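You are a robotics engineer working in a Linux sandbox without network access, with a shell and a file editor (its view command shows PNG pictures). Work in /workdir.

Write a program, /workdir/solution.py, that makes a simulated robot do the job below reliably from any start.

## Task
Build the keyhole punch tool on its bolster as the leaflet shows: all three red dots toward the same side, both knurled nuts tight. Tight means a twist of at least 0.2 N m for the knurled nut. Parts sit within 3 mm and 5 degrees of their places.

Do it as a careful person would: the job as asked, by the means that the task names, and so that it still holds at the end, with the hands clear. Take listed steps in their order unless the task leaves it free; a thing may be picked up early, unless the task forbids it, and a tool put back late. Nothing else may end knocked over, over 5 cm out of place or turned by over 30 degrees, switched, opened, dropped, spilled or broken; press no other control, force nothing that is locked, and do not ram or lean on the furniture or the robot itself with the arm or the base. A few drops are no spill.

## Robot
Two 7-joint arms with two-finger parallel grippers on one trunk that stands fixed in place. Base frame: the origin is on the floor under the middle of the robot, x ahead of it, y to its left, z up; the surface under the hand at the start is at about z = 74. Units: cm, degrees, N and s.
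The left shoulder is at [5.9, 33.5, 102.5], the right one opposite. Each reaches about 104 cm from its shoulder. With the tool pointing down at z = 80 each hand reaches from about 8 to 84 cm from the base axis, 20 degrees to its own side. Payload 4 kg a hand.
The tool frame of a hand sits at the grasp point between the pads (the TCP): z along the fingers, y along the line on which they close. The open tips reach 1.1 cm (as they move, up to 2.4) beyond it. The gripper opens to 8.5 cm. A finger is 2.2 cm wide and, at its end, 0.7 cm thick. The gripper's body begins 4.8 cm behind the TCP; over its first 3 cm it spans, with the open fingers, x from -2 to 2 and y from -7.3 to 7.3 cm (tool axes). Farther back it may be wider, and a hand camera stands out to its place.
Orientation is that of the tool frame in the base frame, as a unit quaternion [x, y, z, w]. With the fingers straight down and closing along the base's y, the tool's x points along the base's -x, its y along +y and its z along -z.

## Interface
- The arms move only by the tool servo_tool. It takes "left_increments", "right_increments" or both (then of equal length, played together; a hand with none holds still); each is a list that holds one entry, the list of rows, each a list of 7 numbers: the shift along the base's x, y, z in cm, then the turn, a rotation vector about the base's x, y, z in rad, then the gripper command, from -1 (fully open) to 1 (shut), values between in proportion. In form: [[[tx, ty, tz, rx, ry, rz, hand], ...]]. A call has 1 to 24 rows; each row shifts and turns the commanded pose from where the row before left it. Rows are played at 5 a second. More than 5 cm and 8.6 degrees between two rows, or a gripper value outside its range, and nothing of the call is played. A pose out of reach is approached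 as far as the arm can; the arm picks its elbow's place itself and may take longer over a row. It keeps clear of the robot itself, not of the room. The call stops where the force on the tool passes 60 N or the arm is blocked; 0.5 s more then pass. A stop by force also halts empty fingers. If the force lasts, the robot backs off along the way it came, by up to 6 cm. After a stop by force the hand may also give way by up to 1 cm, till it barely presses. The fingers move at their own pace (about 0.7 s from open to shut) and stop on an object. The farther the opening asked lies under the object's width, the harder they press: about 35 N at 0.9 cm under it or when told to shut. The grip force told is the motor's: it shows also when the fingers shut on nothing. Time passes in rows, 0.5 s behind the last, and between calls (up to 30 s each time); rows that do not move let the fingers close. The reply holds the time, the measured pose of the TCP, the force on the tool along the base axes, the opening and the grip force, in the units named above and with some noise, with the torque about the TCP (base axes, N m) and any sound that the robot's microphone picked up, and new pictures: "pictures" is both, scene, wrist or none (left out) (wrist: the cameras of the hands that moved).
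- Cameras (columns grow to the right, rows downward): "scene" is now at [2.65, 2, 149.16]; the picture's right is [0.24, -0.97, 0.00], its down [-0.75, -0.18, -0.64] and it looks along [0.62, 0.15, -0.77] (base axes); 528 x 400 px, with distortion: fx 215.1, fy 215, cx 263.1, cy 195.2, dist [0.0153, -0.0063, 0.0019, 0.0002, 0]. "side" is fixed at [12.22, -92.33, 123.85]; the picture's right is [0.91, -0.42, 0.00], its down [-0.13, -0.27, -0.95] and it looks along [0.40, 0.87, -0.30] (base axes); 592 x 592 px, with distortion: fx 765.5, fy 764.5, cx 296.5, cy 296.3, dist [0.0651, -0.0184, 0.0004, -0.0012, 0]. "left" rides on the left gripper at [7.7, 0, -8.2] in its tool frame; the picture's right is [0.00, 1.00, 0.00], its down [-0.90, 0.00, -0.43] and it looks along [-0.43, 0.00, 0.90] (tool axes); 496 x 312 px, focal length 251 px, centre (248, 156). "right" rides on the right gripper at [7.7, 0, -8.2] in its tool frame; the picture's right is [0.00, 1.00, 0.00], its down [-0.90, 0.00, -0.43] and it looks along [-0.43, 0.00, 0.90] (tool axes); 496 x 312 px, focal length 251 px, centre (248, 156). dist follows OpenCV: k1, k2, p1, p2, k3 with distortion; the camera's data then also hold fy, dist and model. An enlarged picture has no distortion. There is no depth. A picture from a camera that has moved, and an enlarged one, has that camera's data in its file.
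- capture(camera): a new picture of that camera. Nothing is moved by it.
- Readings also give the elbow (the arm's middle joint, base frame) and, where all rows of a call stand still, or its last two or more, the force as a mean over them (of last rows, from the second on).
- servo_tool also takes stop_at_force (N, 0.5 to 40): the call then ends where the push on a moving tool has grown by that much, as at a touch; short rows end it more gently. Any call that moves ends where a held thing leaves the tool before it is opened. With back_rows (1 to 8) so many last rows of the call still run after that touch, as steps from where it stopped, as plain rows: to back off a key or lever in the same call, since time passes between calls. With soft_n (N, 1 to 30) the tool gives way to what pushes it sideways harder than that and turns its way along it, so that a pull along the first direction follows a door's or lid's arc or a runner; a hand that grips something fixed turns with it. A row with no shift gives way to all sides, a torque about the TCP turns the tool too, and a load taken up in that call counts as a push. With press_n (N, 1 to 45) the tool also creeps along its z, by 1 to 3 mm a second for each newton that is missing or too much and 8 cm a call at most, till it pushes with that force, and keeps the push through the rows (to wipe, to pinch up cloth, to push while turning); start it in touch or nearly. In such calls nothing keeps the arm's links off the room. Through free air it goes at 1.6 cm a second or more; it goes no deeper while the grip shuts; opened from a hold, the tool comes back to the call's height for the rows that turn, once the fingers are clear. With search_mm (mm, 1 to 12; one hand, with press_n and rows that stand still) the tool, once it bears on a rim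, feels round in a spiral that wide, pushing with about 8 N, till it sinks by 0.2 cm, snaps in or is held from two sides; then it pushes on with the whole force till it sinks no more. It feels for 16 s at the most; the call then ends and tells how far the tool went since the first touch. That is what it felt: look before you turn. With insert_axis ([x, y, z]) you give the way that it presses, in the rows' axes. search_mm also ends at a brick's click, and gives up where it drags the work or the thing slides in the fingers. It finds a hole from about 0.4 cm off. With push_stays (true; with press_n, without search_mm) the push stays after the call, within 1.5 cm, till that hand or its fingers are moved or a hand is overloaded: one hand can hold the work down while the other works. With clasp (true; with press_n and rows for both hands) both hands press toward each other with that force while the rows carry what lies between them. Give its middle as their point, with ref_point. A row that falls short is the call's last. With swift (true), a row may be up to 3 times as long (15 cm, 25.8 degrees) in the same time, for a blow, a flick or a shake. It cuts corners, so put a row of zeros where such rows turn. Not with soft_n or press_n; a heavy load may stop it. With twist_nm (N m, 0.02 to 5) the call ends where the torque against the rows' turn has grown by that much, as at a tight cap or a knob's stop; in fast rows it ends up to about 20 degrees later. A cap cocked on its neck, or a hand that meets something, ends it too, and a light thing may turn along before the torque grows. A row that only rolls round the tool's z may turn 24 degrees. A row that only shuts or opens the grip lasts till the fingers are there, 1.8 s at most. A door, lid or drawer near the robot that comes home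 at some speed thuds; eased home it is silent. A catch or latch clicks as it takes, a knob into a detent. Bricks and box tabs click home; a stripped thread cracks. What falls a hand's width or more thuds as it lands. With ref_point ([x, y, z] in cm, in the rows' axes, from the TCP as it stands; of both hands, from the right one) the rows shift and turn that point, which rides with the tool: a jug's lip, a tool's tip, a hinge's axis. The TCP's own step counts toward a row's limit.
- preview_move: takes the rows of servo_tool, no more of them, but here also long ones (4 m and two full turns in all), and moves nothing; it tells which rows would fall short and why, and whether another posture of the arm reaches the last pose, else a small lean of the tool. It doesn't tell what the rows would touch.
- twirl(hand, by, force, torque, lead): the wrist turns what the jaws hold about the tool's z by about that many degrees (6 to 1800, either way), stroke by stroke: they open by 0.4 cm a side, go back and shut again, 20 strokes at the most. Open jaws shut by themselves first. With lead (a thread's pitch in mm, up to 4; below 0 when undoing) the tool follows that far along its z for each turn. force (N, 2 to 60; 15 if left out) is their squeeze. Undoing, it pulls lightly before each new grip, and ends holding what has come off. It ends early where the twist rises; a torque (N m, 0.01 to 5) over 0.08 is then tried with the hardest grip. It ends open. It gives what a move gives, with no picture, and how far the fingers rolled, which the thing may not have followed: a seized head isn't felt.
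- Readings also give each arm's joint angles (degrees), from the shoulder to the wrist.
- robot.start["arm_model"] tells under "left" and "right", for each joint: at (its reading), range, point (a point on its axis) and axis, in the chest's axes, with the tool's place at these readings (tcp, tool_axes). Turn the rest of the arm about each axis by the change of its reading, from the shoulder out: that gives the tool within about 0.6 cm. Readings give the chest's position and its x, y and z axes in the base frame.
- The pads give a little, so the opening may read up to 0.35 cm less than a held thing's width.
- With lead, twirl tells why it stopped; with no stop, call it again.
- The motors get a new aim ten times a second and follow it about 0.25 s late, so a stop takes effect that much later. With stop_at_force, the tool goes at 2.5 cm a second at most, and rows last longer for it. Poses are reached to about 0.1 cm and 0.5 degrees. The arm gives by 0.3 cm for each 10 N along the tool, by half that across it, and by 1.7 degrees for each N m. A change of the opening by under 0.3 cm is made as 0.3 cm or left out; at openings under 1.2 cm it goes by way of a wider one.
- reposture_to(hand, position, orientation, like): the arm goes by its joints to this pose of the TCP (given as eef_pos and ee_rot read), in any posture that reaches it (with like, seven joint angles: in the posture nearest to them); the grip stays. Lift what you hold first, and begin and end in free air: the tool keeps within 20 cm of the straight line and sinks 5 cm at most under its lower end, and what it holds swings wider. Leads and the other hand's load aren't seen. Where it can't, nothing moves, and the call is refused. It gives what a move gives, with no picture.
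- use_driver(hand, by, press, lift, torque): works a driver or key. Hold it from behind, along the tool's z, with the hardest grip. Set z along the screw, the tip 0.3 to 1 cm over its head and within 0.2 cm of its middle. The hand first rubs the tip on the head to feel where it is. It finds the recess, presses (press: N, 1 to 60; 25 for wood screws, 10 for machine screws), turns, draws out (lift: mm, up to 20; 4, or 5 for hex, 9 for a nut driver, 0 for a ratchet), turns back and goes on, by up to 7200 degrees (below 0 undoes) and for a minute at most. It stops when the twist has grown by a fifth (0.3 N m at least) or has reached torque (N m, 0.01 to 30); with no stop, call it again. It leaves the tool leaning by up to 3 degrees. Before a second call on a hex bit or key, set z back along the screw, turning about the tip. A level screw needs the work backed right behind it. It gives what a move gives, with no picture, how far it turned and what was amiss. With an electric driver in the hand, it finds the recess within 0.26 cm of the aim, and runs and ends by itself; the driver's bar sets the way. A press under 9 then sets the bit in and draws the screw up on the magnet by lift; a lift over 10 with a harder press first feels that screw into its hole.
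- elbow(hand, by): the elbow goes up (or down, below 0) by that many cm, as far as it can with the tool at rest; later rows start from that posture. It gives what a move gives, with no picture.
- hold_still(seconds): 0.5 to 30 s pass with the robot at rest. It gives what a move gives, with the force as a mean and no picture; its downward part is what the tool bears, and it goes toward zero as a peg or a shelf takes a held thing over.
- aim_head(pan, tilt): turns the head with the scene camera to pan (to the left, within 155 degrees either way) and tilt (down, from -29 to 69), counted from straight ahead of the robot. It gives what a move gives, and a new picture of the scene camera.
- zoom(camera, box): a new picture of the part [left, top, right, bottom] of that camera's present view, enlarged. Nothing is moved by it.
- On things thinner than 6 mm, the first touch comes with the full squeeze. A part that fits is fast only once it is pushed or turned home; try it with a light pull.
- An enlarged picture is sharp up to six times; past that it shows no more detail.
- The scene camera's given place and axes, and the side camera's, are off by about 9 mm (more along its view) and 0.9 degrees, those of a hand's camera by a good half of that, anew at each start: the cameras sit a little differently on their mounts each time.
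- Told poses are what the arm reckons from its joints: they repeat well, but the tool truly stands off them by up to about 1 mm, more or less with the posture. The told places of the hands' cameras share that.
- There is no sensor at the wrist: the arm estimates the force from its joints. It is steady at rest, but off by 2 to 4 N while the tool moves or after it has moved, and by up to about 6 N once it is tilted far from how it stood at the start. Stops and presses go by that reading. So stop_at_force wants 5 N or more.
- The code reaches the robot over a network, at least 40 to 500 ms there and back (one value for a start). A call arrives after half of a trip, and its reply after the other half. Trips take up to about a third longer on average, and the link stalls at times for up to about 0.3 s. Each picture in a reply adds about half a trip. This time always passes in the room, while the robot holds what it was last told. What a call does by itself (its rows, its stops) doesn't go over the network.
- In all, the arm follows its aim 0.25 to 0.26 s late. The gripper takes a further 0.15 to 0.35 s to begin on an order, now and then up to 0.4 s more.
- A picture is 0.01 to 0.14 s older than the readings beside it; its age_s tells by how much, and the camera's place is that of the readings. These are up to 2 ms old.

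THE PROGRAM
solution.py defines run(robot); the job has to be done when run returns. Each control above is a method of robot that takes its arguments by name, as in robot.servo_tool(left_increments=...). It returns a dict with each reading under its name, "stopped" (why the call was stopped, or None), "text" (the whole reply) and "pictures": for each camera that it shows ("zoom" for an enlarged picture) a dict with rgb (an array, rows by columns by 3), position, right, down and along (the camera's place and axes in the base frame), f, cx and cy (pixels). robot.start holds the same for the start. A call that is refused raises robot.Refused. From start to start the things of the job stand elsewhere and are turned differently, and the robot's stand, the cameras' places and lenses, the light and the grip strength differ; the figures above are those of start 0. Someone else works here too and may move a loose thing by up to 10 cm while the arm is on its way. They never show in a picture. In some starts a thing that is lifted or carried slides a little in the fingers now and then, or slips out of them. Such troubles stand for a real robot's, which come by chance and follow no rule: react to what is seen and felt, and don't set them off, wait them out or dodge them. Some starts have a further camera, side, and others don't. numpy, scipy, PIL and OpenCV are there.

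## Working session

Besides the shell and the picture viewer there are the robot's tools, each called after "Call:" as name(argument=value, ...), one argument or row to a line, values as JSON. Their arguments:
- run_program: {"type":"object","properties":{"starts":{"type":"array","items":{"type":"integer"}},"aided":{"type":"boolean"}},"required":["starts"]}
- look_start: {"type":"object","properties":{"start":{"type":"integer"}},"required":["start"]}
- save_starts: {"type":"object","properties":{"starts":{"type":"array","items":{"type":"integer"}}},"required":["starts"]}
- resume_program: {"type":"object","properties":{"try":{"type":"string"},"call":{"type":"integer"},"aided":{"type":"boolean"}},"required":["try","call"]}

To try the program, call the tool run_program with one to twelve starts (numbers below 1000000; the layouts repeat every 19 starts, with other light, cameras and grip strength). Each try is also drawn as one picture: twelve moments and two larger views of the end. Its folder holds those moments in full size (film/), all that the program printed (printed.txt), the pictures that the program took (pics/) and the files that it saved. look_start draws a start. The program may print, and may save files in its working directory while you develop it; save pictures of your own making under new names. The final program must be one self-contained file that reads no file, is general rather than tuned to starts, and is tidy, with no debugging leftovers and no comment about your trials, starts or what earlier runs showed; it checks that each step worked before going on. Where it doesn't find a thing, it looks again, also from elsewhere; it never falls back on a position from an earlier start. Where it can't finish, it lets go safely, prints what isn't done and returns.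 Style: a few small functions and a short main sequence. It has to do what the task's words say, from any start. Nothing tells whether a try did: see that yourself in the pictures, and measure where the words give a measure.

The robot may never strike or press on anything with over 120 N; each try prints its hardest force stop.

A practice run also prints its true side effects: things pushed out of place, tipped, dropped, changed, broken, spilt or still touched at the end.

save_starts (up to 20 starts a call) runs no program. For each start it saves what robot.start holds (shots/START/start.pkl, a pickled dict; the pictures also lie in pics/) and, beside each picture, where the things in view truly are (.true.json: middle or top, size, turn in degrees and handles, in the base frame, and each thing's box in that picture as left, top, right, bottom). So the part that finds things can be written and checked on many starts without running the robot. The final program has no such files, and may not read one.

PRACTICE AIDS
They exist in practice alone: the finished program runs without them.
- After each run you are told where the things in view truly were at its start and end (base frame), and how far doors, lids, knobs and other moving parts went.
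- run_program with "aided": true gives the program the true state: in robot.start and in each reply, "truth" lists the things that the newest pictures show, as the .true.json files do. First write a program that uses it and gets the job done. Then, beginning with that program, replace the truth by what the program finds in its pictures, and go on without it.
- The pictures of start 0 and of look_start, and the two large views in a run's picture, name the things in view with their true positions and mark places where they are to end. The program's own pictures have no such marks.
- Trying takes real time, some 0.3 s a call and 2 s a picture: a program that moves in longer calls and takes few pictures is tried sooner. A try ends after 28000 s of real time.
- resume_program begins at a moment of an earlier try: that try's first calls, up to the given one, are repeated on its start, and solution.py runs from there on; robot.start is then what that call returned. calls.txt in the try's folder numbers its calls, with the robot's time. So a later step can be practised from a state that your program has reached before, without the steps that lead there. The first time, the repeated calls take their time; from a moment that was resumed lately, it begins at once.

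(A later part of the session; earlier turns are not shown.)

```bash
cd /workdir && cat src/h*.py
```

```text
# ---------------------------------------------------------------- handling

TIGHT = 0.2  # N m


def look_closely(cell, part, plan):
    """Brings the open fingers just over the part and measures its pose from there."""
    arm, kind, others = plan.arm, part.kind, cell.besides(part)
    make_way(cell, arm)
    arm.opening = FULL_OPENING
    travel(arm, backed(plan.start @ plan.grasp, 8), cell.things)
    view = arm.look(apply(plan.start, kind.hull), 2.5)
    pose, share = best_of(judge([view], kind, pose, others)
                          for pose in [plan.start] + scan([view], kind, plan.start, 1.5, 10, 0.06, 3))
    log('look1', (pose - plan.start)[:3, 3], rotation_between(plan.start, pose), round(share, 2)); p1 = pose  # DEV
    snap('look1', view, [(kind, pose)], others)  # DEV
    if share > FAIR:
        arm.opening = plan.opening
        arm.move(backed(pose @ plan.grasp, 4))
        view = arm.look(apply(pose, kind.hull))
        pose, share = judge([view], kind, pose, others, spread=(0.2, 0.2, 0.03, 0.2, 0.2, 2))
        log('look2', (pose - p1)[:3, 3], rotation_between(p1, pose), round(share, 2), pose[:3, 3])  # DEV
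        snap('look2', view, [(kind, pose)], others)  # DEV
    if share <= FAIR:
        raise Trouble(f"the {kind.name} is not where it was seen")
    part.pose = pose


def feel_down(arm, goal, beyond=0.0):
    """Lowers the tool gently until it bears on something; tells whether it got down to goal."""
    for _ in range(2):
        arm.move(above(goal, -beyond), 0.4, stop_at_force=8)
        if arm.pose[2, 3] < goal[2, 3] + 0.2:
            return True
    return False


def pick(cell, part, plan):
    """Takes the part and lifts it a little."""
    arm = plan.arm
    look_closely(cell, part, plan)
    grasp = part.pose @ plan.grasp
    if not feel_down(arm, grasp):
        raise Trouble(f"the fingers met something beside the {part.kind.name}")
    arm.grip(plan.width - 1)
    if abs(arm.width - plan.width) > 0.4:
        raise Trouble(f"the fingers missed the {part.kind.name}")
    off = (inverse(arm.pose) @ grasp)[:3, 3]
    arm.load = Thing(part.kind, shift(off[0], 0, off[2]) @ inverse(plan.grasp))
    arm.move(above(arm.aim, 3.5), 1)


def correction(arm, things, around, others):
    """The small move that lays the things, as one body, on what the hand sees around these points."""
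    view, pivot = arm.look(around, 4), shift(*around.mean(0))

    def moved(step):
        return pivot @ nudge(step) @ inverse(pivot)

    step, share = fit(lambda s: [(view, view.pose, t.kind, moved(s) @ t.pose) for t in things],
                      (0.2, 0.2, 0.05, 0.1, 0.1, 0.7), (5, 3), [t for t in others if t not in things])
    log('base', step, round(share, 2)); snap('base', view, [(t.kind, moved(step) @ t.pose) for t in things], [t for t in others if t not in things])  # DEV
    return moved(step * (share > 0.3))


def held_pose(view, kind, expected, tool):
    """Where the held part is: as expected, slid down, or swung about the pads, if that fits clearly better."""
    pads = shift(*apply(tool, 1.8 * Z)) @ turn(Z, bearing(tool[:3, 1]) - 90)

    def shown(pose):
        return max(1, len(Trace(view, view.pose, kind, pose, (), 1).points))

    def match(guess, spread, handicap):
        pose, share = refine([view], kind, guess, spread, (8, 5, 3), pivot=pads)
        return pose, share * min(1, shown(pose) / shown(expected)) - handicap

    kept = match(expected, (0.1, 0.04, 0.04, 0.4, 0.7, 0.4), 0)
    slid = best_of(match(above(expected, -drop), (0.02, 0.04, 0.3, 0.4, 0.7, 0.4), 0.05) for drop in (0.3, 0.6, 0.9))
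    swung = best_of(match(pads @ shift(x, 0, z) @ turn(Y, pitch) @ inverse(pads) @ expected,
                          (0.15, 0.04, 0.15, 0.4, 8, 0.4), 0.1)
                    for x, z, pitch in itertools.product((-0.3, 0, 0.3), (-0.3, 0, 0.3), (-10, 0, 10)))
    log('held', *[f'{(p - expected)[:3, 3]} {s:.2f}' for p, s in (kept, slid, swung)], round(length(rotation_between(expected, swung[0])), 1))  # DEV
    return best_of([kept, slid, swung])[0]


def measure_load(arm):
    """Finds how the part sits in the fingers by now."""
    kind = arm.load.kind
    view = arm.look(apply(arm.pose @ arm.load.pose, kind.hull), 0.8)
    pose = held_pose(view, kind, arm.pose @ arm.load.pose, arm.pose)
    snap('held', view, [(kind, pose)], [], arm.pose, arm.pose @ arm.load.pose)  # DEV
    arm.load.pose = inverse(arm.pose) @ pose
    return Thing(kind, pose)


def work_in(arm, goal, depth):
    """Slides the load into its seat, feeling round for the opening where it catches; tells whether it is home."""
    arm.move(above(goal, depth + 0.4), 1, stop_at_force=10)
    if feel_down(arm, goal, 0.3):
        return True
    for circle in (2, 4) if depth else ():
        arm.play([arm.aim] * 3, press_n=12, search_mm=circle, insert_axis=[0, 0, -1])
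        log('searched', (arm.pose - goal)[:3, 3])  # DEV
        if arm.pose[2, 3] < goal[2, 3] + 0.25:
            break
    return arm.pose[2, 3] < goal[2, 3] + 0.45


def let_go(arm, rise):
    arm.load = None
    arm.grip(min(max(arm.width + 0.8, arm.opening), FULL_OPENING))
    arm.move(backed(arm.aim, rise), 1.5)


def put(cell, arm, part, goal):
    """Sets the held part down at the goal and lets go; tells whether it got there."""
    others = cell.besides(part)
    for _ in range(3):
        travel(arm, above(goal.pose @ inverse(arm.load.pose), goal.depth + 2), others)
        load, target = measure_load(arm), goal.pose
        if goal.base:
            target = correction(arm, [goal.base], apply(target, part.kind.hull), others + [load]) @ target
        tool = target @ inverse(arm.load.pose)
        if work_in(arm, tool, goal.depth):
            log('home', (arm.pose - tool)[:3, 3])  # DEV
            part.pose = target
            let_go(arm, max(goal.depth, part.kind.height) + 3)
            return True
        arm.move(above(arm.aim, tool[2, 3] + goal.depth + 2 - arm.aim[2, 3]), 1)
    return False


def put_back(cell, arm, part):
    """Empties the hand after a mishap and lifts it clear."""
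    with suppress(Trouble):
        if arm.load:
            sunk = gaps(part.kind, part.pose, cell.things).min() < -0.5
            if put(cell, arm, part, Goal(part.pose, 2.5 * sunk)):
                return
            feel_down(arm, part.pose @ inverse(arm.load.pose))
    let_go(arm, 6)


def transfer(cell, part, plan):
    """Moves the part as planned. If it does not go in, it is put back; after any mishap its place is forgotten."""
    log('=====', part.kind.name, 'to seat' if plan.goal.seat else 'aside', plan.goal.pose[:3, 3], plan.arm.side, round(plan.cost, 1), round(plan.width, 1), 'up', round(plan.start[2, 2], 1), round(plan.goal.pose[2, 2], 1), 'lean', *[round(np.degrees(np.arcsin((p @ plan.grasp)[2, 0]))) for p in (plan.start, plan.goal.pose)])  # DEV
    try:
        pick(cell, part, plan)
        if not put(cell, plan.arm, part, plan.goal):
            raise Trouble(f"the {part.kind.name} does not go into its place")
    except (Trouble, cell.robot.Refused):
        cell.forget(part, part.pose if plan.arm.load else plan.arm.pose)
        put_back(cell, plan.arm, part)
        raise
    if part.kind in PLATES and not upright(part.pose):
        cell.forget(part, part.pose)
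    elif not plan.goal.base:
        part.pose = resting(part.kind, part.pose, [*apply(part.pose, part.kind.middle)[:2], BENCH])


def stations(cell, part, angle, drop=0.0):
    """Groups of goals at which the part, tipped by this angle, can be left for a while; the handiest first."""
    kind, others, groups = part.kind, cell.besides(part), []
    spots = np.array([(x, y, BENCH + drop) for x in (43, 50, 57, 64) for y in range(-35, 36, 7)])
    room = np.min([gap_to(spots + Z, thing.kind.solids, thing.pose) for thing in others], 0)
    yaws = range(0, 360 if angle % 180 else kind.period or 1, 45)
    for spot in spots[np.argsort(0.1 * length(spots[:, :2] - HANDY) - np.minimum(room, 9))]:
        poses = [resting(kind, turn(Z, yaw) @ way, spot) for yaw in yaws for way in tipped(kind, [angle])]
        goals = [Goal(pose) for pose in poses if all(gaps(kind, pose, others)[1:] > 2.5)]
        groups += [goals] * bool(goals)
        if len(groups) == 4:
            break
    return [sockets(cell, kind, others)] * (kind in TRAY_HOLES and not angle) + groups


def relay(cell, part, goals):
    """The move to the goals or, if no hand can do that at once, to a free place on the way; None if there is none."""
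    kind = part.kind
    plan = partial(plan_move, cell.arms, kind, things=cell.besides(part))
    direct = goals and plan(part.pose, goals)
    if direct:
        return direct
    angle = min((0, *kind.tumbles), key=lambda angle: abs(np.cos(np.radians(angle)) - part.pose[2, 2]))
    for group in stations(cell, part, angle):
        detours = [plan(part.pose, [goal]) for goal in group] if plan(part.pose, group) else []
        for detour in sorted(filter(None, detours), key=lambda detour: detour.cost):
            if not goals or plan(detour.goal.pose, goals):
                return detour
    return None


def next_move(cell, part, goals):
    """The next move on the part's way to the goals, or None; without goals, one that merely sets it aside.

    A tumbled part is first stood up, a quarter turn at a time. A plate is leant over so far that it settles flat.
    """
    if upright(part.pose) or not goals:
        return relay(cell, part, goals)
    if part.kind in TRAY_HOLES:
        holes, *free = stations(cell, part, 0)
        return holes and relay(cell, part, holes) or relay(cell, part, sum(free, []))
    angle = 90 if part.pose[2, 2] < -0.7 else 45 * (part.kind in PLATES)
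    return relay(cell, part, sum(stations(cell, part, angle, 0.4 * (part.kind not in PLATES)), []))


def blockers(cell, part):
    """The loose parts that keep the fingers from the part."""
    plan = plan_pick(cell.arms, part.kind, part.pose, set(cell.things) - set(cell.loose()))
    return [other for other in cell.loose()
            if plan and other is not part and crowding(plan.start @ plan.grasp, plan.opening, [other]) == np.inf]


def drag(cell, part):
    """Draws a part that cannot be gripped where it lies a little into the open; it is then looked for anew."""
    cell.forget(part, part.pose)
    for way in ways_out(cell.arms, part, cell.things, cell.drags):
        cost, arm, tool = plan_drag(cell.arms, part, way, cell.things)
        if cost < np.inf:
            log('DRAG', part.kind.name, part.place, way, arm.side, round(cost, 1), tool[:3, 2])  # DEV
            cell.drags += [apply(part.pose, part.kind.middle) + share * way for share in (0, 1)]
            make_way(cell, arm)
            arm.opening = 0
            travel(arm, above(tool, 4), cell.things + [part])
            if feel_down(arm, above(tool, 0.2)):
                arm.push(line(arm.aim, shift(*way) @ arm.aim, 0.35), 10)
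            arm.move(above(arm.aim, 3), 1.5)
            return


def sits(kind, pose, goal):
    """Whether a part in this pose is home at the goal."""
    offsets = (apply(pose, kind.hull) - apply(home, kind.hull) for home in alike(kind, goal.pose))
    return any(length(off[:, :2]).max() < 0.45 and off[:, 2].max() < 0.25 for off in offsets)


def check_seated(cell, arm, part, goal):
    """Looks whether the part sits in its place; if that is not plain, it will be looked for."""
    others = cell.besides(part)
    view = arm.look(apply(part.pose, part.kind.hull), 1)
    pose, share = judge([view], part.kind, part.pose, others, spread=(0.15, 0.15, 0.03, 0.3, 0.3, 1))
    log('done', (pose - part.pose)[:3, 3], rotation_between(part.pose, pose), round(share, 2)); snap('done', view, [(part.kind, pose)], others)  # DEV
    if share < (FAIR if part.kind.radius > 5 else SURE) or not sits(part.kind, pose, goal):
        cell.forget(part, part.pose)
        raise Trouble(f"the {part.kind.name} does not sit in its place")
    part.pose, part.seat = goal.pose, goal.seat


def advance(cell, seat):
    """Makes the next move toward filling the seat; what lies loose on the bolster comes first."""
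    for kind in HOLDS:
        while cell.missing(kind):
            cell.things.append(search(cell, kind))
    goal, bolster = cell.goal(seat), cell.bolster
    parts = sorted((part for part in cell.loose() if part.kind is seat.kind),
                   key=lambda part: part.place @ (bolster.place - goal.pose[:3, 3]))
    for part in parts:
        if sits(part.kind, part.pose, goal):
            part.pose, part.seat = above(goal.pose, min(0, part.place[2] - goal.pose[2, 3])), seat
            return
    astray = [part for part in cell.loose() if BOLSTER.solids[0].side_gap(apply(inverse(bolster.pose), part.place)) < 0]
    wanted = astray or parts
    for part in itertools.chain(wanted, (other for part in wanted for other in blockers(cell, part))):
        plan = next_move(cell, part, [goal] * (part in parts))
        if plan:
            transfer(cell, part, plan)
            if plan.goal.seat:
                check_seated(cell, plan.arm, part, plan.goal)
            return
    drag(cell, wanted[0])


def slack(cell, nut):
    """How far the nut still has to go down its thread."""
    return max(0.0, float(nut.place[2] - cell.goal(nut.seat).pose[2, 3]) + THREAD)


def hover(cell, part):
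    """Brings the open fingers plumb over a fitted part; returns the arm and the tool's pose for gripping it."""
    plan = plan_pick(cell.arms, part.kind, part.pose, cell.besides(part), tilts=[0])
    if not plan:
        raise Stuck(f"no hand can get at the {part.kind.name}")
    arm, tool = plan.arm, plan.start @ plan.grasp
    make_way(cell, arm)
    arm.opening = plan.opening
    travel(arm, above(tool, part.kind.height + 4), cell.things)
    return arm, tool


def straddle(arm, tool, part):
    """Lowers the open fingers round the part."""
    if not feel_down(arm, tool):
        let_go(arm, 6)
        raise Trouble(f"the fingers met something beside the {part.kind.name}")


def screw_down(cell, nut, beyond, squeeze):
    """Turns the nut till it stops, by its slack and this angle at most; returns the arm, which waits over it."""
    arm, tool = hover(cell, nut)
    tool = correction(arm, [nut, cell.goal(nut.seat).base], apply(nut.pose, NUT.hull), cell.things) @ tool
    straddle(arm, tool, nut)
    limit, turned, stopped = 360 * slack(cell, nut) / PITCH + beyond, 0, None
    while turned < limit - 10 and not stopped:
        reply = cell.robot.twirl(hand=arm.side, by=min(limit - turned, 1800), lead=10 * PITCH, force=squeeze,
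                                 torque=2 * TIGHT)
        arm.read(reply)
        turned, stopped = turned + max(reply["fingers rolled"], 10), reply["stopped"]
    log('nut', nut.place, arm.side, turned, stopped)  # DEV
    arm.aim, arm.opening = arm.pose, max(arm.width, arm.opening)
    arm.move(above(arm.aim, 3), 1.5)
    arm.move(arm.aim @ turn(Z, -arm.roll_sense * arm.joints[-1]))
    arm.play(arm.sweep(arm.aim, above(tool, 3)))
    nut.pose = above(nut.pose, -min(turned / 360 * PITCH, slack(cell, nut)))
    if slack(cell, nut) > 0.25:
        raise Trouble(f"a nut could not be screwed down ({stopped})")
    return arm


def bear_down(arm, nut):
    """Turns the nut on under the pressing finger tips, which twist harder than a grip can, and measures the twist."""
    arm.grip(1.4)
    top = above(arm.aim, nut.place[2] + NUT.height + tip_reach(arm.opening) - arm.aim[2, 3])
    home, twists, tight = feel_down(arm, top), [], False
    for _ in range(12 * home):
        arm.move(above(top, 0.3))
        twist = arm.push(line(arm.aim, arm.aim @ turn(Z, 15)), 45)
        twists += [twist] * (twist is not None)
        if tight := len(twists) >= 4 and np.mean(twists[-4:]) > TIGHT:
            break
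    log('nut twists', home, np.array(twists))  # DEV
    arm.move(above(top, 4))
    if not tight:
        raise Trouble("a nut does not get tight")
    print(f"A nut is tight, at about {np.mean(twists[-4:]):.2f} N m.")


def tighten(cell):
    """Runs both nuts down, so that the shank plate stays level, and then tightens them."""
    nuts = [thing for thing in cell.things if thing.kind is NUT]
    try:
        for nut in nuts:
            if slack(cell, nut) > PITCH:
                screw_down(cell, nut, 0, 15)
        for nut in reversed(nuts):
            bear_down(screw_down(cell, nut, 540, 60), nut)
    except Trouble:
        cell.forget(nut, nut.pose)
        raise
    cell.tight = True


def square_up(cell):
    """Brings the punch plate back to the middle of its play on the pillars, out of which tightening pushes it."""
    plate = next(thing for thing in cell.things if thing.kind is PUNCH_PLATE)
    arm, tool = hover(cell, plate)
    actual, wanted = (correction(arm, [thing], apply(plate.pose, plate.kind.hull), cell.things) @ tool
                      for thing in (plate, cell.bolster))
    straddle(arm, actual, plate)
    arm.grip(HOLDS[PUNCH_PLATE][0].width - 1)
    goal = wanted @ inverse(actual) @ arm.pose
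    for _ in range(3):
        arm.move(goal @ inverse(arm.pose) @ arm.aim)
    let_go(arm, 9)
    cell.square = True


# ---------------------------------------------------------------- the job


def open_steps(cell):
    """What is still to do, in the leaflet's order, as pairs of a name and a function."""
    return ([("finding the parts", survey)] * (cell.first_look is None)
            + [("fitting a " + seat.kind.name, partial(advance, seat=seat)) for seat in cell.free_seats()]
            + [("tightening the nuts", tighten)] * (not cell.tight)
            + [("centring the punch plate", square_up)] * (not cell.square))


def build(cell):
    """Works at the first open step until none is left; after a mishap it tries again."""
    tries = Counter()
    while steps := open_steps(cell):
        name, step = steps[0]
        tries[len(steps)] += 1
        if tries[len(steps)] > 12:
            raise Stuck(f"{name} does not succeed")
        try:
            with logged(cell):  # DEV
                step(cell)  # DEV
            continue  # DEV
            step(cell)
        except (Trouble, cell.robot.Refused) as mishap:
            print(f"Trying again, as {mishap}.")


def run(robot):
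    robot = Spy(robot)  # DEV
    cell = Cell(robot)
    prepare(cell)  # DEV
    try:
        build(cell)
    except (Stuck, robot.Refused) as reason:
        print(f"Stopped, as {reason}. Not done: {', '.join(name for name, _ in open_steps(cell))}.")
    with suppress(Stuck, robot.Refused):
        make_way(cell)
    final(cell)  # DEV
```

```bash
cd /workdir && cat src/d*.py && cat src/f*.py
```

```text
# ---------------------------------------------------------------- arms

DOWN = turn(Y, 180)
CAMERA_MOUNT = shift(7.68, 0, -8.12) @ turn(Y, -25.47) @ turn(Z, 90)
FULL_OPENING = 8.54
UPPER_ARM, FOREARM, WRIST_BACK = 42.1, 31.4, 31.0
ARM_REACH = 72.0
ELBOW_UP = [-5, 10, 0, 85, 0, 85, 0]


class Stuck(Exception):
    """The job cannot be finished."""


class Trouble(Stuck):
    """A step did not work out, and may be tried again."""


def tip_reach(opening):
    """How far the finger tips stand out beyond the TCP."""
    return np.interp(opening, [0, 1.3, 2.6, 4.3, 5.6, 7, 8.5], [2.36, 2.39, 2.34, 2.18, 1.96, 1.62, 1.08])


@lru_cache(maxsize=None)
def gripper(opening, whole=True):
    """The model of a whole hand with its camera, or of its fingers alone, in the tool frame."""
    tip = tip_reach(opening)
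    root = tip - 3.8
    sections = (2.2, 0, 0.75, root, tip), (1.6, 0.75, 1.4, root, tip - 0.55), (3.9, -0.4, 3.8, -4.8, root)
    fingers = [Box(wide, outer - inner, back, front, 0, side * (opening + inner + outer) / 2)
               for side in BOTH for wide, inner, outer, back, front in sections]
    body = [Box(4, 14.6, -7.8, -4.8), Rod(9, -31, -7.8), Box(16.6, 4, -12.5, -7.4, 2.5)]
    return Kind("hand", fingers + body * whole, [], 0, 360)


def zoom_box(picture_size, pixels):
    """The box, of the picture's shape and within it, that holds the pixels."""
    low, high = np.clip([pixels.min(0), pixels.max(0)], 0, picture_size)
    half = picture_size / 2 * np.clip(((high - low) / picture_size).max(), 1 / 6, 0.98)
    middle = np.clip((low + high) / 2, half + 1, picture_size - half - 1)
    return np.r_[middle - half, middle + half].tolist()


def told_camera(picture):
    axes = np.transpose([picture["right"], picture["down"], picture["along"]])
    return frame(Rotation.from_matrix(axes).as_matrix(), picture["position"])


def wrist_of(pose):
    return pose[:3, 3] - WRIST_BACK * pose[:3, 2]


def backed(tool, distance):
    """The tool's pose drawn back upward, square to the line on which the fingers close."""
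    return shift(*distance * unit(Z - tool[2, 1] * tool[:3, 1])) @ tool


def lean_and_yaw(pose):
    """Splits a tool pose into its lean from the plumb line, as a rotation vector, and its turn about it."""
    axis = np.cross(-Z, pose[:3, 2])
    lean = unit(axis) * np.degrees(np.arctan2(length(axis), -pose[2, 2]))
    return lean, bearing(-(turn(lean, -1) @ pose)[:3, 0])


def eased(rows):
    """Shares of a way of so many rows at full speed, with a soft start and end."""
    count = int(np.ceil(rows)) + 2
    speed = np.minimum(1, np.minimum(np.arange(count) + 1, np.arange(count)[::-1] + 0.5) / 2.5)
    if speed.sum() < rows:
        return eased(rows + 1)
    return np.cumsum(speed) / speed.sum()


def line(start, goal, pace=2.5):
    """Poses on the straight way to a near goal, up to pace cm apart."""
    way, spin = (goal - start)[:3, 3], rotation_between(start, goal)
    return [frame((turn(spin, share) @ start)[:3, :3], start[:3, 3] + share * way)
            for share in eased(max(length(way) / pace, length(spin) / 8))]


class Arm:
    def __init__(self, robot, side):
        self.robot, self.side = robot, side
        model = robot.start["arm_model"][side]
        self.shoulder = np.add(robot.start["chest position"], model["point"][1])
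        self.roll_sense = np.sign(np.dot(model["axis"][-1], model["tool_axes"][2]))
        self.lens = View(robot.start["pictures"][side], np.eye(4), np.eye(4))
        self.camera_error = np.eye(4)
        self.read(robot.start)
        self.aim, self.opening = self.pose, FULL_OPENING
        self.load = None  # what the fingers hold, as a thing in the tool frame

    def read(self, reply):
        axes = Rotation.from_quat(reply[self.side + "_ee_rot"]).as_matrix()
        self.pose = frame(axes, reply[self.side + "_eef_pos"])
        self.torque = np.array(reply[self.side + "_ft_torque"])
        self.width = reply[self.side + "_grip_width"]
        self.joints = reply[self.side + "_joint angles"]

    def roll(self, pose):
        """The wrist's turn for this pose; it cannot pass through 0 or 360."""
        return (lean_and_yaw(pose)[1] - bearing(wrist_of(pose) - self.shoulder)) % 360

    def bend(self, pose):
        """The angle between the forearm and the tool for this pose, with the elbow up."""
        out = wrist_of(pose) - self.shoulder
        drop = np.arccos((FOREARM ** 2 + out @ out - UPPER_ARM ** 2) / (2 * FOREARM * length(out)))
        forearm = apply(turn(unit(np.array([-out[1], out[0], 0])), np.degrees(drop)), unit(out))
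        return np.degrees(np.arccos(min(1, forearm @ pose[:3, 2])))

    def play(self, poses, **options):
        """Leads the tool through the poses; tells whether it was stopped on the way."""
        grip = float(np.clip(1 - 2 * self.opening / FULL_OPENING, -1, 1))
        for first in range(0, len(poses), 24):
            way = [self.aim] + poses[first:first + 24]
            rows = [[*(b - a)[:3, 3].tolist(), *np.radians(rotation_between(a, b)).tolist(), grip]
                    for a, b in zip(way, way[1:])]
            reply = self.robot.servo_tool(**{self.side + "_increments": [rows]}, **options)
            self.read(reply)
            self.aim = way[-1]
            stopped = reply["stopped"] or "out of reach" in reply["text"]
            if stopped or "press_n" in options:
                self.aim = self.pose
            if self.load and (self.width < self.opening + 0.25 or "left the tool" in str(stopped)):
                name, self.load = self.load.kind.name, None
                raise Trouble(f"the {name} slipped out of the fingers")
            if stopped:
                return True
        return False

    def move(self, goal, pace=2.5, **options):
        return self.play(line(self.aim, goal, pace) + [goal] * 2, **options)

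    def push(self, poses, force):
        """Presses down while the tool follows the poses, then lifts off; returns the twist met, if it got through."""
        idle = self.torque[2]
        stopped = self.play([self.aim] * 8 + poses, press_n=force, insert_axis=[0, 0, -1])
        twist = self.torque[2] - idle
        self.move(above(self.aim, 5), 1.5)
        self.aim = self.pose
        return None if stopped else twist

    def grip(self, opening):
        self.opening = opening
        self.play([self.aim] * 3)

    def look(self, points, margin=0.5):
        """An enlarged picture of the points from this hand's camera."""
        around = np.vstack([points + margin * way for way in (X, -X, Y, -Y)])
        pixels = self.lens.project(around, self.pose @ CAMERA_MOUNT @ self.camera_error)
        picture = self.robot.zoom(camera=self.side, box=zoom_box(self.lens.size, pixels))["pictures"]["zoom"]
        self.aim = self.pose = frame((told_camera(picture) @ inverse(CAMERA_MOUNT))[:3, :3], self.pose[:3, 3])
        hand = Thing(gripper(round(self.width + 0.1, 1), False), self.pose)
        return View(picture, self.pose @ CAMERA_MOUNT, self.camera_error, [hand], 1 + (picture["f"] > 800))

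    def sweep(self, start, goal):
        """Poses from start to goal: the wrist goes straight and rolls the way round that its joint allows."""
        a, b = (np.r_[wrist_of(p)[:2], p[2, 3], lean_and_yaw(p)[0], self.roll(p)] for p in (start, goal))
        swing = wrapped(bearing(b[:3] - self.shoulder) - bearing(a[:3] - self.shoulder))
        angle = abs(b[6] - a[6] + swing) + 0.5 * abs(swing) + length(b[3:6] - a[3:6])
        poses = []
        for share in eased(max(length((goal - start)[:3, 3]) / 4, angle / 8)):
            now = a + share * (b - a)
            pose = turn(now[3:6], 1) @ turn(Z, now[6] + bearing(now[:3] - self.shoulder)) @ DOWN
            poses.append(shift(*(now[:2] + WRIST_BACK * pose[:2, 2]), now[2]) @ pose)
        return poses

    def rest_pose(self, roll):
        out = np.sign(self.shoulder[1]) * 5
        return shift(*self.shoulder[:2], BENCH + 37) @ turn(Z, out) @ shift(38) @ turn(Z, roll) @ DOWN

    def unwind(self):
        """Goes to rest beside the bench's work area, elbow up and wrist in the middle of its range."""
        rest = self.rest_pose(180)
        with suppress(self.robot.Refused):
            self.read(self.robot.reposture_to(hand=self.side, position=rest[:3, 3].tolist(), like=ELBOW_UP,
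                                              orientation=Rotation.from_matrix(rest[:3, :3]).as_quat().tolist()))
            self.aim = rest


# ---------------------------------------------------------------- finding things

BENCH_GRID = np.stack(np.meshgrid(np.arange(28, 98, 0.3), np.arange(-54, 54, 0.3), BENCH + 1.5), -1)[:, :, 0]


class Cell:
    """The robot and what is known about the things on the bench."""

    def __init__(self, robot):
        self.robot = robot
        self.arms = [Arm(robot, "left"), Arm(robot, "right")]
        self.head_error = np.eye(4)
        self.bolster = self.tray = None
        self.first_look = None  # the bench's colours before anything was moved
        self.last_had = None    # the spot on the bench over which a part was last lost
        self.finds = []         # where searches have ended
        self.drags = []         # where parts were to be dragged from and to
        self.things = []
        self.tight = self.square = False

    def besides(self, part):
        return [thing for thing in self.things if thing is not part]

    def near(self, spot, radius):
        return [thing for thing in self.things if length((thing.place - spot)[:2]) < radius + 2 * thing.kind.size]

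    def loose(self):
        return [thing for thing in self.things if thing.kind in HOLDS and not thing.seat]

    def missing(self, kind):
        return sum(seat.kind is kind for seat in STEPS) - sum(thing.kind is kind for thing in self.things)

    def forget(self, part, pose):
        """Gives up the part's place; it was last had at this pose."""
        self.things.remove(part)
        self.last_had = np.r_[pose[:2, 3], BENCH + 1.5]

    def free_seats(self):
        return [seat for seat in STEPS if not any(thing.seat is seat for thing in self.things)]

    def goal(self, seat):
        base = next((thing for thing in self.things if thing.kind is PUNCH_PLATE and thing.seat), self.bolster)
        return Goal(self.bolster.pose @ shift(seat.x, 0, seat.z), seat.depth, base, seat)


def make_way(cell, arm=None):
    """Sends all arms but this one to rest."""
    for other in cell.arms:
        if other is not arm and length((other.aim - other.rest_pose(180))[:3, 3]) > 3:
            travel(other, other.rest_pose(180), cell.things)


def overview(cell):
    """The head camera's whole view, and enlarged views that together cover the bench."""
    make_way(cell)
    picture = cell.robot.aim_head(pan=0, tilt=50)["pictures"]["scene"]
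    whole, tiles = View(picture, told_camera(picture), cell.head_error), []
    for x, y in itertools.product((42, 80), (-40, 0, 40)):
        box = zoom_box(whole.size, whole.project([(x, y + side * 25, BENCH + 1) for side in BOTH]))
        picture = cell.robot.zoom(camera="scene", box=box)["pictures"]["zoom"]
        tiles.append(View(picture, told_camera(picture), cell.head_error))
    return whole, tiles


def yellowness(tiles):
    """How yellow the bench looks at each point of its grid."""
    pixels = [view.project(BENCH_GRID) for view in tiles]
    margins = np.array([view.margin(p) for view, p in zip(tiles, pixels)])
    colours = [sample(cv2.GaussianBlur(view.lab, (0, 0), 1.5), p)[..., 2] for view, p in zip(tiles, pixels)]
    return np.where(margins.max(0) > 0, np.choose(margins.argmax(0), colours), np.nan)


def find_fixture(views, kind, rest, radius):
    """A large block on the bench. Its outline tells little about its turn, so each quarter turn is tried."""
    guesses = [pose @ turn(Z, angle) for pose in rough_matches(views, kind, rest, radius)
               if np.any([view.sees(apply(pose, kind.hull)) for view in views], 0).mean() > 0.9
               for angle in range(0, 360, 90)]
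    fits = [refine(views, kind, pose, (1, 1, 1, 1, 1, 5), (14, 8, 5, 3)) for pose in guesses]
    pose, share = best_of(fits + [(rest, 0)])
    log('fixture', kind.name, pose[:3, 3], round(bearing(pose[:3, 0])), round(share, 2), len(guesses))  # DEV
    if share < FAIR:
        raise Trouble(f"the {kind.name} is not to be seen")
    eye = views[0].eye
    place = eye + (pose[:3, 3] - eye) * (BENCH - eye[2]) / (pose[2, 3] - eye[2])
    return Thing(kind, shift(*place) @ turn(Z, bearing(pose[:3, 0])))


def find_leaflet(view, bolster):
    """The sloping board behind the bolster."""
    guesses = (shift(*bolster.place) @ shift(x, y) @ turn(Z, -90) @ turn(X, LEAFLET_SLOPE)
               for x in range(14, 36, 4) for y in range(-16, 17, 4))
    face = Kind("page", [], [replace(LEAFLET.solids[0], z0=LEAFLET.face)], LEAFLET.face, 360)
    face.radius = LEAFLET.radius
    pose, _ = best_of(refine([view], face, guess, [4, 4, 0.3, 0.5, 0.5, 4], (8, 5, 3)) for guess in guesses)
    return Thing(LEAFLET, pose)


def calibrate_head(cell, views):
    """Corrects the head camera's pose by the bolster, which the hands have measured."""
    true = cell.bolster.pose
    seen = refine(views, BOLSTER, scan(views, BOLSTER, true, 6, 4, 0.2)[0], [1, 1, 1.5, 1, 1, 5], (8, 5, 3))[0]
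    view, points, spread = views[0], BOLSTER.hull[::15], np.array([0.6, 0.6, 1, 0.6, 0.6, 0.6])
    step = least_squares(lambda s: np.r_[s / spread, np.ravel(
        view.project(apply(true, points), view.told @ nudge(s)) - view.project(apply(seen, points)))], np.zeros(6)).x
    cell.head_error = nudge(step)


def calibrate_hand(cell, arm):
    """Finds how the hand's camera sits on its mount, and the bolster's exact pose, from views all round."""
    bolster = cell.bolster
    out = (bolster.place - arm.shoulder) * (1, 1, 0)
    spot = shift(*bolster.place) @ turn(Z, bearing(out)) @ shift(-max(0, length(out) - 67))
    views, seen = [], []
    for aside, height, roll in ((7, 22, 180), (0, 16, 60), (0, 16, 180), (0, 16, 300), (-7, 22, 180)):
        travel(arm, spot @ shift(0, aside, height) @ turn(Z, roll) @ DOWN, cell.things)
        view = arm.look(apply(bolster.pose, BOLSTER.hull), 2.5)
        pose = scan([view], BOLSTER, bolster.pose, 5, 6, 0.12)[0]
        pose, share = refine([view], BOLSTER, pose, [1, 1, 1, 1, 1, 3], (10, 6, 3), pivot=above(pose, BOLSTER.face))
        if share > 0.45:
            views.append(view)
            seen.append(apply(inverse(view.pose) @ pose, BOLSTER.hull[::15]))
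    if len(views) < 3:
        raise Trouble("the hand's camera does not show the bolster")
    spread = np.array([0.5, 0.5, 0.5, 0.6, 0.6, 0.6, 3, 3, 0.01, 0.02, 0.02, 3])
    step = least_squares(lambda s: np.r_[0.2 * s / spread, np.ravel(
        [apply(v.told @ nudge(s[:6]), points) - apply(bolster.pose @ nudge(s[6:]), BOLSTER.hull[::15])
         for v, points in zip(views, seen)])], np.zeros(12)).x
    step += fit(lambda s: [(v, v.told @ nudge((step + s)[:6]), BOLSTER, bolster.pose @ nudge((step + s)[6:]))
                           for v in views], spread, (5, 3))[0]
    arm.camera_error, bolster.pose = nudge(step[:6]), bolster.pose @ nudge(step[6:])
    for view in views:
        view.pose = view.told @ arm.camera_error
    bolster.pose, votes = best_of((pose, sum(dot_agrees([view], BOLSTER, pose) == 1 for view in views))
                                  for pose in both_ways(BOLSTER, bolster.pose))
    if not votes:
        raise Trouble("the bolster's red dot is not to be seen")
    log('calib', arm.side, len(views), votes, step, bolster.place, bearing(bolster.pose[:3, 0]))  # DEV


def sockets(cell, kind, things):
    """The holes of the tray in which the part can stand, as far as the things leave them free."""
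    holes = [way for x, y in TRAY_HOLES.get(kind, []) for way in both_ways(kind, cell.tray.pose @ shift(x, y, 0.3))]
    others = [thing for thing in things if thing is not cell.tray]
    return [Goal(hole, TRAY.face - 0.3, cell.tray) for hole in holes if all(gaps(kind, hole, others)[1:] > 0.5)]


def overlaps(kind, pose, things):
    """Whether the part would reach well into one of the things, with its edges or with its core."""
    core = np.outer((0.4, 1, 1.6), kind.middle)
    depths = -gap_to(core, kind.solids, np.eye(4))
    return gaps(kind, pose, things).min() < -0.45 or any(
        any(gap_to(apply(pose, core), thing.kind.solids, thing.pose) < depths - 0.45) for thing in things)


def plausible(cell, views, kind, pose):
    """Whether a part could stand there: clear of the other things, and on the bench, the tray or the bolster."""
    if not colour_fits(views, kind, pose, cell.things) or overlaps(kind, pose, cell.things):
        return False
    if pose[2, 3] > BENCH + 1:
        return any(gap_to(pose[:3, 3] - Z, base.kind.solids, base.pose) < 0 for base in (cell.tray, cell.bolster))
    return amid_wood(views, kind, pose, cell.things)


def matches(cell, views, kind):
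    """Where a part of this kind is seen, best match first."""
    rests = [(shift(58, 0, BENCH), 54, 1), (above(cell.tray.pose, TRAY.face), 12, 1 if kind.height < 3.5 else 0.8),
             (above(cell.bolster.pose, BOLSTER.face), 12, 0.7)]
    found, window = [], 3.6 if kind.height > 4 * kind.radius else 18
    for rest, radius, likelihood in rests:
        for pose in rough_matches(views, kind, rest, radius, window):
            if plausible(cell, views, kind, pose):
                pose, share = judge(views, kind, pose, cell.things)
                found.append((pose, share * likelihood))
    holes = sockets(cell, kind, cell.things) + [cell.goal(s) for s in STEPS if s.kind is PILLAR and kind is ROUND_PUNCH]
    for hole in holes:
        pose, share = judge(views, kind, hole.pose, cell.things, spread=(0.2, 0.2, 0.05, 0.5, 0.5, 1))
        found.append((pose, share * (1.5 if kind is PILLAR else 1)))
    return sorted(found, key=lambda match: -match[1])


def take_stock(cell, views):
    """Finds the parts that the head camera shows, the most distinctive first."""
    for kind in (PILLAR, SPRING, KEY_DIE, NUT, ROUND_DIE, PUNCH_PLATE, STRIPPER, SHANK_PLATE, GUIDE,
                 KEY_PUNCH, ROUND_PUNCH):
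        for pose, share in matches(cell, views, kind):
            top = apply(pose, (kind.face - 0.3) * Z)
            free = all(gap_to(top, thing.kind.solids, thing.pose) > 0.4 for thing in cell.things)
            if cell.missing(kind) and share > 0.42 and free:
                cell.things.append(Thing(kind, pose))
                log('found', kind.name, pose[:3, 3], round(bearing(pose[:3, 0])), round(share, 2))  # DEV


def survey(cell):
    """Finds the fixed things, calibrates the cameras on the bolster and finds the parts."""
    for arm in cell.arms:
        arm.unwind()
    whole, tiles = overview(cell)
    cell.bolster = find_fixture(tiles, BOLSTER, shift(58, 0, BENCH), 35)
    cell.things = [cell.bolster, find_leaflet(whole, cell.bolster)]
    for arm in cell.arms:
        make_way(cell, arm)
        calibrate_hand(cell, arm)
    calibrate_head(cell, tiles)
    whole, tiles = overview(cell)
    cell.tray = find_fixture(tiles, TRAY, shift(58, 0, BENCH), 50)
    cell.things = [cell.bolster, cell.tray, find_leaflet(whole, cell.bolster)]
    take_stock(cell, tiles)
    cell.first_look, cell.last_had = yellowness(tiles), cell.bolster.place + 1.5 * Z
```

```bash
cd /workdir && cat dev/log.py dev/e13.py dev/res.py; cat build.sh final.sh; ls runs | tail -30
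```

```text
# ---- DEV
import pickle,time,re
np.set_printoptions(precision=2,suppress=True,linewidth=200)
LOGF=open('log.txt','w')
def log(*a): print(*a,file=LOGF,flush=True)
class Spy:
    def __init__(s,r): s._r=r; s.start=r.start; s.Refused=r.Refused; s.n=0; s.truth=None; s.last=None; SPY[0]=s
    def __getattr__(s,name):
        f=getattr(s._r,name)
        def g(**k):
            s.n+=1
            try: r=f(**k)
            except s.Refused as e: log(f'  #{s.n} {name} REFUSED {e}'); raise
            s.last=r
            if r.get('truth'): s.truth=r['truth']
            side=k.get('hand') or ('left' if 'left_increments' in k else 'right' if 'right_increments' in k else None)
            if side and side+'_eef_pos' in r:
                o={a:(np.round(b,2).tolist() if not isinstance(b,(str,bool)) else b) for a,b in k.items() if 'incre' not in a and a not in('hand','position','orientation','like')}
                extra=' | '.join(l for l in r['text'].split('\n') if l.strip() and not re.match(r'(time|left_|right_|chest|head pan|(left|right) joints allow)',l)); extra=re.sub('; the commanded pose[^|]*','',extra).replace('the force on the tool changed by as much as was asked','FORCE')
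                log(f"  #{s.n} t{r['time']:.0f} {name[:5]} {side[0]}{len(k.get(side+'_increments',[[]])[0])} {o or ''} p{r[side+'_eef_pos']} F{r[side+'_contact_force']} T{r[side+'_ft_torque']} w{r[side+'_grip_width']} {extra[:400]}")
            return r
        return g
def rgb(v): return (np.clip(cv2.cvtColor(v.lab/np.float32([1,1.5,1.5]),cv2.COLOR_Lab2BGR),0,1)*255).astype(np.uint8)
def draw(v,items,k=1,others=(),blind=True):
    im=cv2.resize(rgb(v),None,fx=k,fy=k)
    for kind,pose in items:
        P=apply(pose,outline(kind,pose,v.eye,5/v.scale(pose[:3,3]))[:,:3])
        if blind: P=P[v.sees(P,others)]
        for a in v.project(P):
            if abs(a).max()<5000: cv2.circle(im,tuple(np.round((a+.5)*k-.5).astype(int).tolist()),0,(0,255,0),-1)
    return im
SN=[0]
def snap(name,v,items,others=(),*extra):
    SN[0]+=1; cv2.imwrite(f'v{SN[0]:03d}_{name}.jpg',draw(v,items,496//v.size[0],others)); log(f'   [v{SN[0]:03d} call {SPY[0].n}]')
    with open('views.pkl','ab') as f: pickle.dump(dict(n=SN[0],name=name,call=v.call,pose=v.pose,told=v.told,items=[(k.name,p) for k,p in items],others=[(t.kind.name,t.pose) for t in others],fingers=[(2*abs(b.kind.solids[0].y)-.75,b.pose) for b in v.blinds],extra=extra),f)
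SPY=[None]
def save(cell):
    pickle.dump(([(t.kind.name,t.pose,STEPS.index(t.seat) if t.seat else None) for t in cell.things],[a.camera_error for a in cell.arms],cell.head_error,None if cell.first_look is None else cell.first_look.astype(np.float16),cell.last_had),open(f'state{cell.robot.n}.pkl','wb'))
def restore(cell,path):
    T,ce,cell.head_error,fl,cell.last_had=pickle.load(open(path,'rb')); cell.first_look=fl.astype(np.float32)
    cell.things=[Thing(K[n],p,None if s is None else STEPS[s]) for n,p,s in T]; cell.bolster,cell.tray=cell.things[:2]
    for a,e in zip(cell.arms,ce): a.camera_error=e
from contextlib import contextmanager
@contextmanager
def logged(cell):
    try: yield
    except Stuck as e: log('TROUBLE',e,f'cpu{time.process_time():.0f}'); raise
    finally: save(cell)
def prepare(cell): cell.robot.cell=cell
def final(cell):
    if not cell.bolster: return
    p=cell.robot.capture(camera='scene')['pictures']['scene']; v=View(p,told_camera(p),cell.head_error)
    p=cell.robot.zoom(camera='scene',box=zoom_box(v.size,v.project(cell.bolster.place[None]+5*Z)))['pictures']['zoom']; cv2.imwrite('final.png',p['rgb'][...,::-1])
    import resource; log('END',f'cpu{time.process_time():.0f} mem',resource.getrusage(0).ru_maxrss>>10,'tight',cell.tight)
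K={k.name:k for k in [*HOLDS,BOLSTER,TRAY,LEAFLET]}
def resumed(robot,s):
    st=pickle.load(open(f'/workdir/shots/{s}/start.pkl','rb')); r=Spy(robot); r.start={**st,**{k:v for k,v in robot.start.items() if k not in('pictures','arm_model')}}; return r
_vi=View.__init__
def _vinit(s,*a,**k): _vi(s,*a,**k); s.call=SPY[0].n
View.__init__=_vinit
def truth_of(kind): return [(t['centre'],t['tilt'],t['yaw']) for t in (SPY[0].truth or []) if t['name']==kind.name]

def run(robot):
    robot=resumed(robot,4); cell=Cell(robot); prepare(cell); restore(cell,'/workdir/runs/020_start42/state390.pkl')
    for a in cell.arms: a.opening=a.width
    for t in cell.things:
        if t.kind is NUT: t.pose=above(t.pose,.15)
    def show(tag):
        robot.capture(camera='scene'); log('X',tag,*[truth_of(k) for k in (NUT,PUNCH_PLATE,SHANK_PLATE,SPRING,PILLAR)])
    global square_up
    sq=square_up
    def square_up(c,p):
        for i in range(1): show('before'); sq(c,p)
    tighten(cell); make_way(cell); show('end'); final(cell)

# resume from a saved state (RES = list of (run dir, call)); picks the one whose time matches
def _t(d,n): return float(re.search(rf'#{n} t(\d+)',open(f'/workdir/runs/{d}/log.txt').read())[1])
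def run(robot):
    RES=[l.split() for l in open('/workdir/dev/res.txt')]
    d,n=min(RES,key=lambda r:abs(_t(*r)-robot.start['time'])); s=int(d.split('start')[1])
    robot=resumed(robot,s); cell=Cell(robot); prepare(cell); restore(cell,f'/workdir/runs/{d}/state{n}.pkl')
    for a in cell.arms: a.opening=a.width
    try: build(cell)
    except (Stuck,robot.Refused) as e: print('Stopped',e)
    with suppress(Stuck,robot.Refused): make_way(cell)
    final(cell)
#!/bin/bash
# build.sh [dev files...]
cd /workdir; cat src/*.py "$@" > solution.py; python3 -c "import ast;ast.parse(open('solution.py').read())"
#!/bin/bash
cd /workdir; cat src/*.py | grep -v '# DEV$' > solution.py; python3 -c "import ast;ast.parse(open('solution.py').read())"; wc -l solution.py
020_start43
020_start44
020_start45
020_start46
020_start47
021_start42
022_start42
023_start42
024_start42
025_start40
026_start41
027_start38
028_start42
029_start42
030_start42
031_start42
032_start42
033_start42
034_start42
035_start42
036_start48
036_start49
036_start50
036_start51
036_start52
036_start53
036_start54
036_start55
036_start56
036_start57
```

```bash
cd /workdir; for s in 49 50 53 56; do echo == $s; cat runs/036_start$s/printed.txt | cut -c1-150 | head -30; grep -n twirl runs/036_start$s/calls.txt | head -14 | cut -c1-200; wc -l runs/036_start$s/calls.txt; done
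```

```text
== 49
Trying again, as the keyhole die is not where it was seen.
Trying again, as a nut does not get tight.
Trying again, as a nut does not get tight.
A nut is tight, at about 0.23 N m.
Trying again, as a nut does not get tight.
Trying again, as a nut does not get tight.
Trying again, as a nut does not get tight.
Trying again, as a nut does not get tight.
Trying again, as a nut does not get tight.
Trying again, as a nut does not get tight.
Trying again, as a nut does not get tight.
Trying again, as a nut does not get tight.
Trying again, as a nut does not get tight.
Stopped, as fitting a knurled nut does not succeed. Not done: fitting a knurled nut, tightening the nuts, centring the punch plate.
332:332 948.6 s twirl
333:333 1008.5 s twirl
334:334 1064.7 s twirl
342:342 1148.4 s twirl
343:343 1221.9 s twirl
344:344 1254.6 s twirl
352:352 1319.3 s twirl
410:410 1559.3 s twirl
468:468 1824.5 s twirl
469:469 1834.3 s twirl
492:492 1952.5 s twirl
549:549 2203.5 s twirl
613:613 2484.3 s twirl
614:614 2493.7 s twirl
1187 runs/036_start49/calls.txt
== 50
Trying again, as a nut does not get tight.
Trying again, as a nut does not get tight.
Trying again, as a nut does not get tight.
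Trying again, as a nut does not get tight.
Trying again, as a nut does not get tight.
Trying again, as a nut does not get tight.
Trying again, as a nut does not get tight.
Trying again, as a nut does not get tight.
Trying again, as a nut does not get tight.
Trying again, as a nut does not get tight.
Trying again, as a nut does not get tight.
Stopped, as a knurled nut is not to be found. Not done: fitting a knurled nut, tightening the nuts, centring the punch plate.
325:325 926.6 s twirl
326:326 986.4 s twirl
327:327 1032.5 s twirl
336:336 1122.4 s twirl
337:337 1195.1 s twirl
338:338 1227.5 s twirl
346:346 1307.7 s twirl
403:403 1547.7 s twirl
460:460 1772.7 s twirl
541:541 2107.8 s twirl
636:636 2493.3 s twirl
765:765 3031.9 s twirl
766:766 3039.8 s twirl
845:845 3359.6 s twirl
1690 runs/036_start50/calls.txt
== 53
Trying again, as the keyhole die is not where it was seen.
Trying again, as a nut does not get tight.
Trying again, as a nut does not get tight.
A nut is tight, at about 0.23 N m.
Trying again, as a nut does not get tight.
Trying again, as a nut does not get tight.
Trying again, as a nut does not get tight.
Trying again, as a nut does not get tight.
Trying again, as a nut does not get tight.
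Trying again, as the knurled nut is not where it was seen.
Trying again, as a nut does not get tight.
Trying again, as the fingers met something beside the knurled nut.
Trying again, as a nut does not get tight.
Trying again, as the fingers met something beside the knurled nut.
Stopped, as fitting a knurled nut does not succeed. Not done: fitting a knurled nut, tightening the nuts, centring the punch plate.
340:340 925.2 s twirl
341:341 998.1 s twirl
342:342 1031.2 s twirl
351:351 1118.6 s twirl
352:352 1178.3 s twirl
353:353 1224.1 s twirl
361:361 1258.2 s twirl
418:418 1472.5 s twirl
475:475 1702.9 s twirl
498:498 1797.0 s twirl
562:562 2026.0 s twirl
643:643 2334.6 s twirl
767:767 2717.8 s twirl
928:928 3293.9 s twirl
1529 runs/036_start53/calls.txt
== 56
A nut is tight, at about 0.20 N m.
Trying again, as a nut does not get tight.
Trying again, as a nut does not get tight.
Trying again, as a nut does not get tight.
Trying again, as a nut does not get tight.
Trying again, as a nut does not get tight.
Trying again, as a nut does not get tight.
Stopped, as fitting a knurled nut does not succeed. Not done: fitting a knurled nut, tightening the nuts, centring the punch plate.
325:325 760.0 s twirl
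326:326 819.4 s twirl
327:327 865.4 s twirl
336:336 950.6 s twirl
337:337 1022.8 s twirl
338:338 1054.8 s twirl
346:346 1125.3 s twirl
387:387 1267.4 s twirl
445:445 1492.0 s twirl
509:509 1741.2 s twirl
605:605 2131.2 s twirl
736:736 2658.0 s twirl
1002:1002 3756.6 s twirl
1045 runs/036_start56/calls.txt
```

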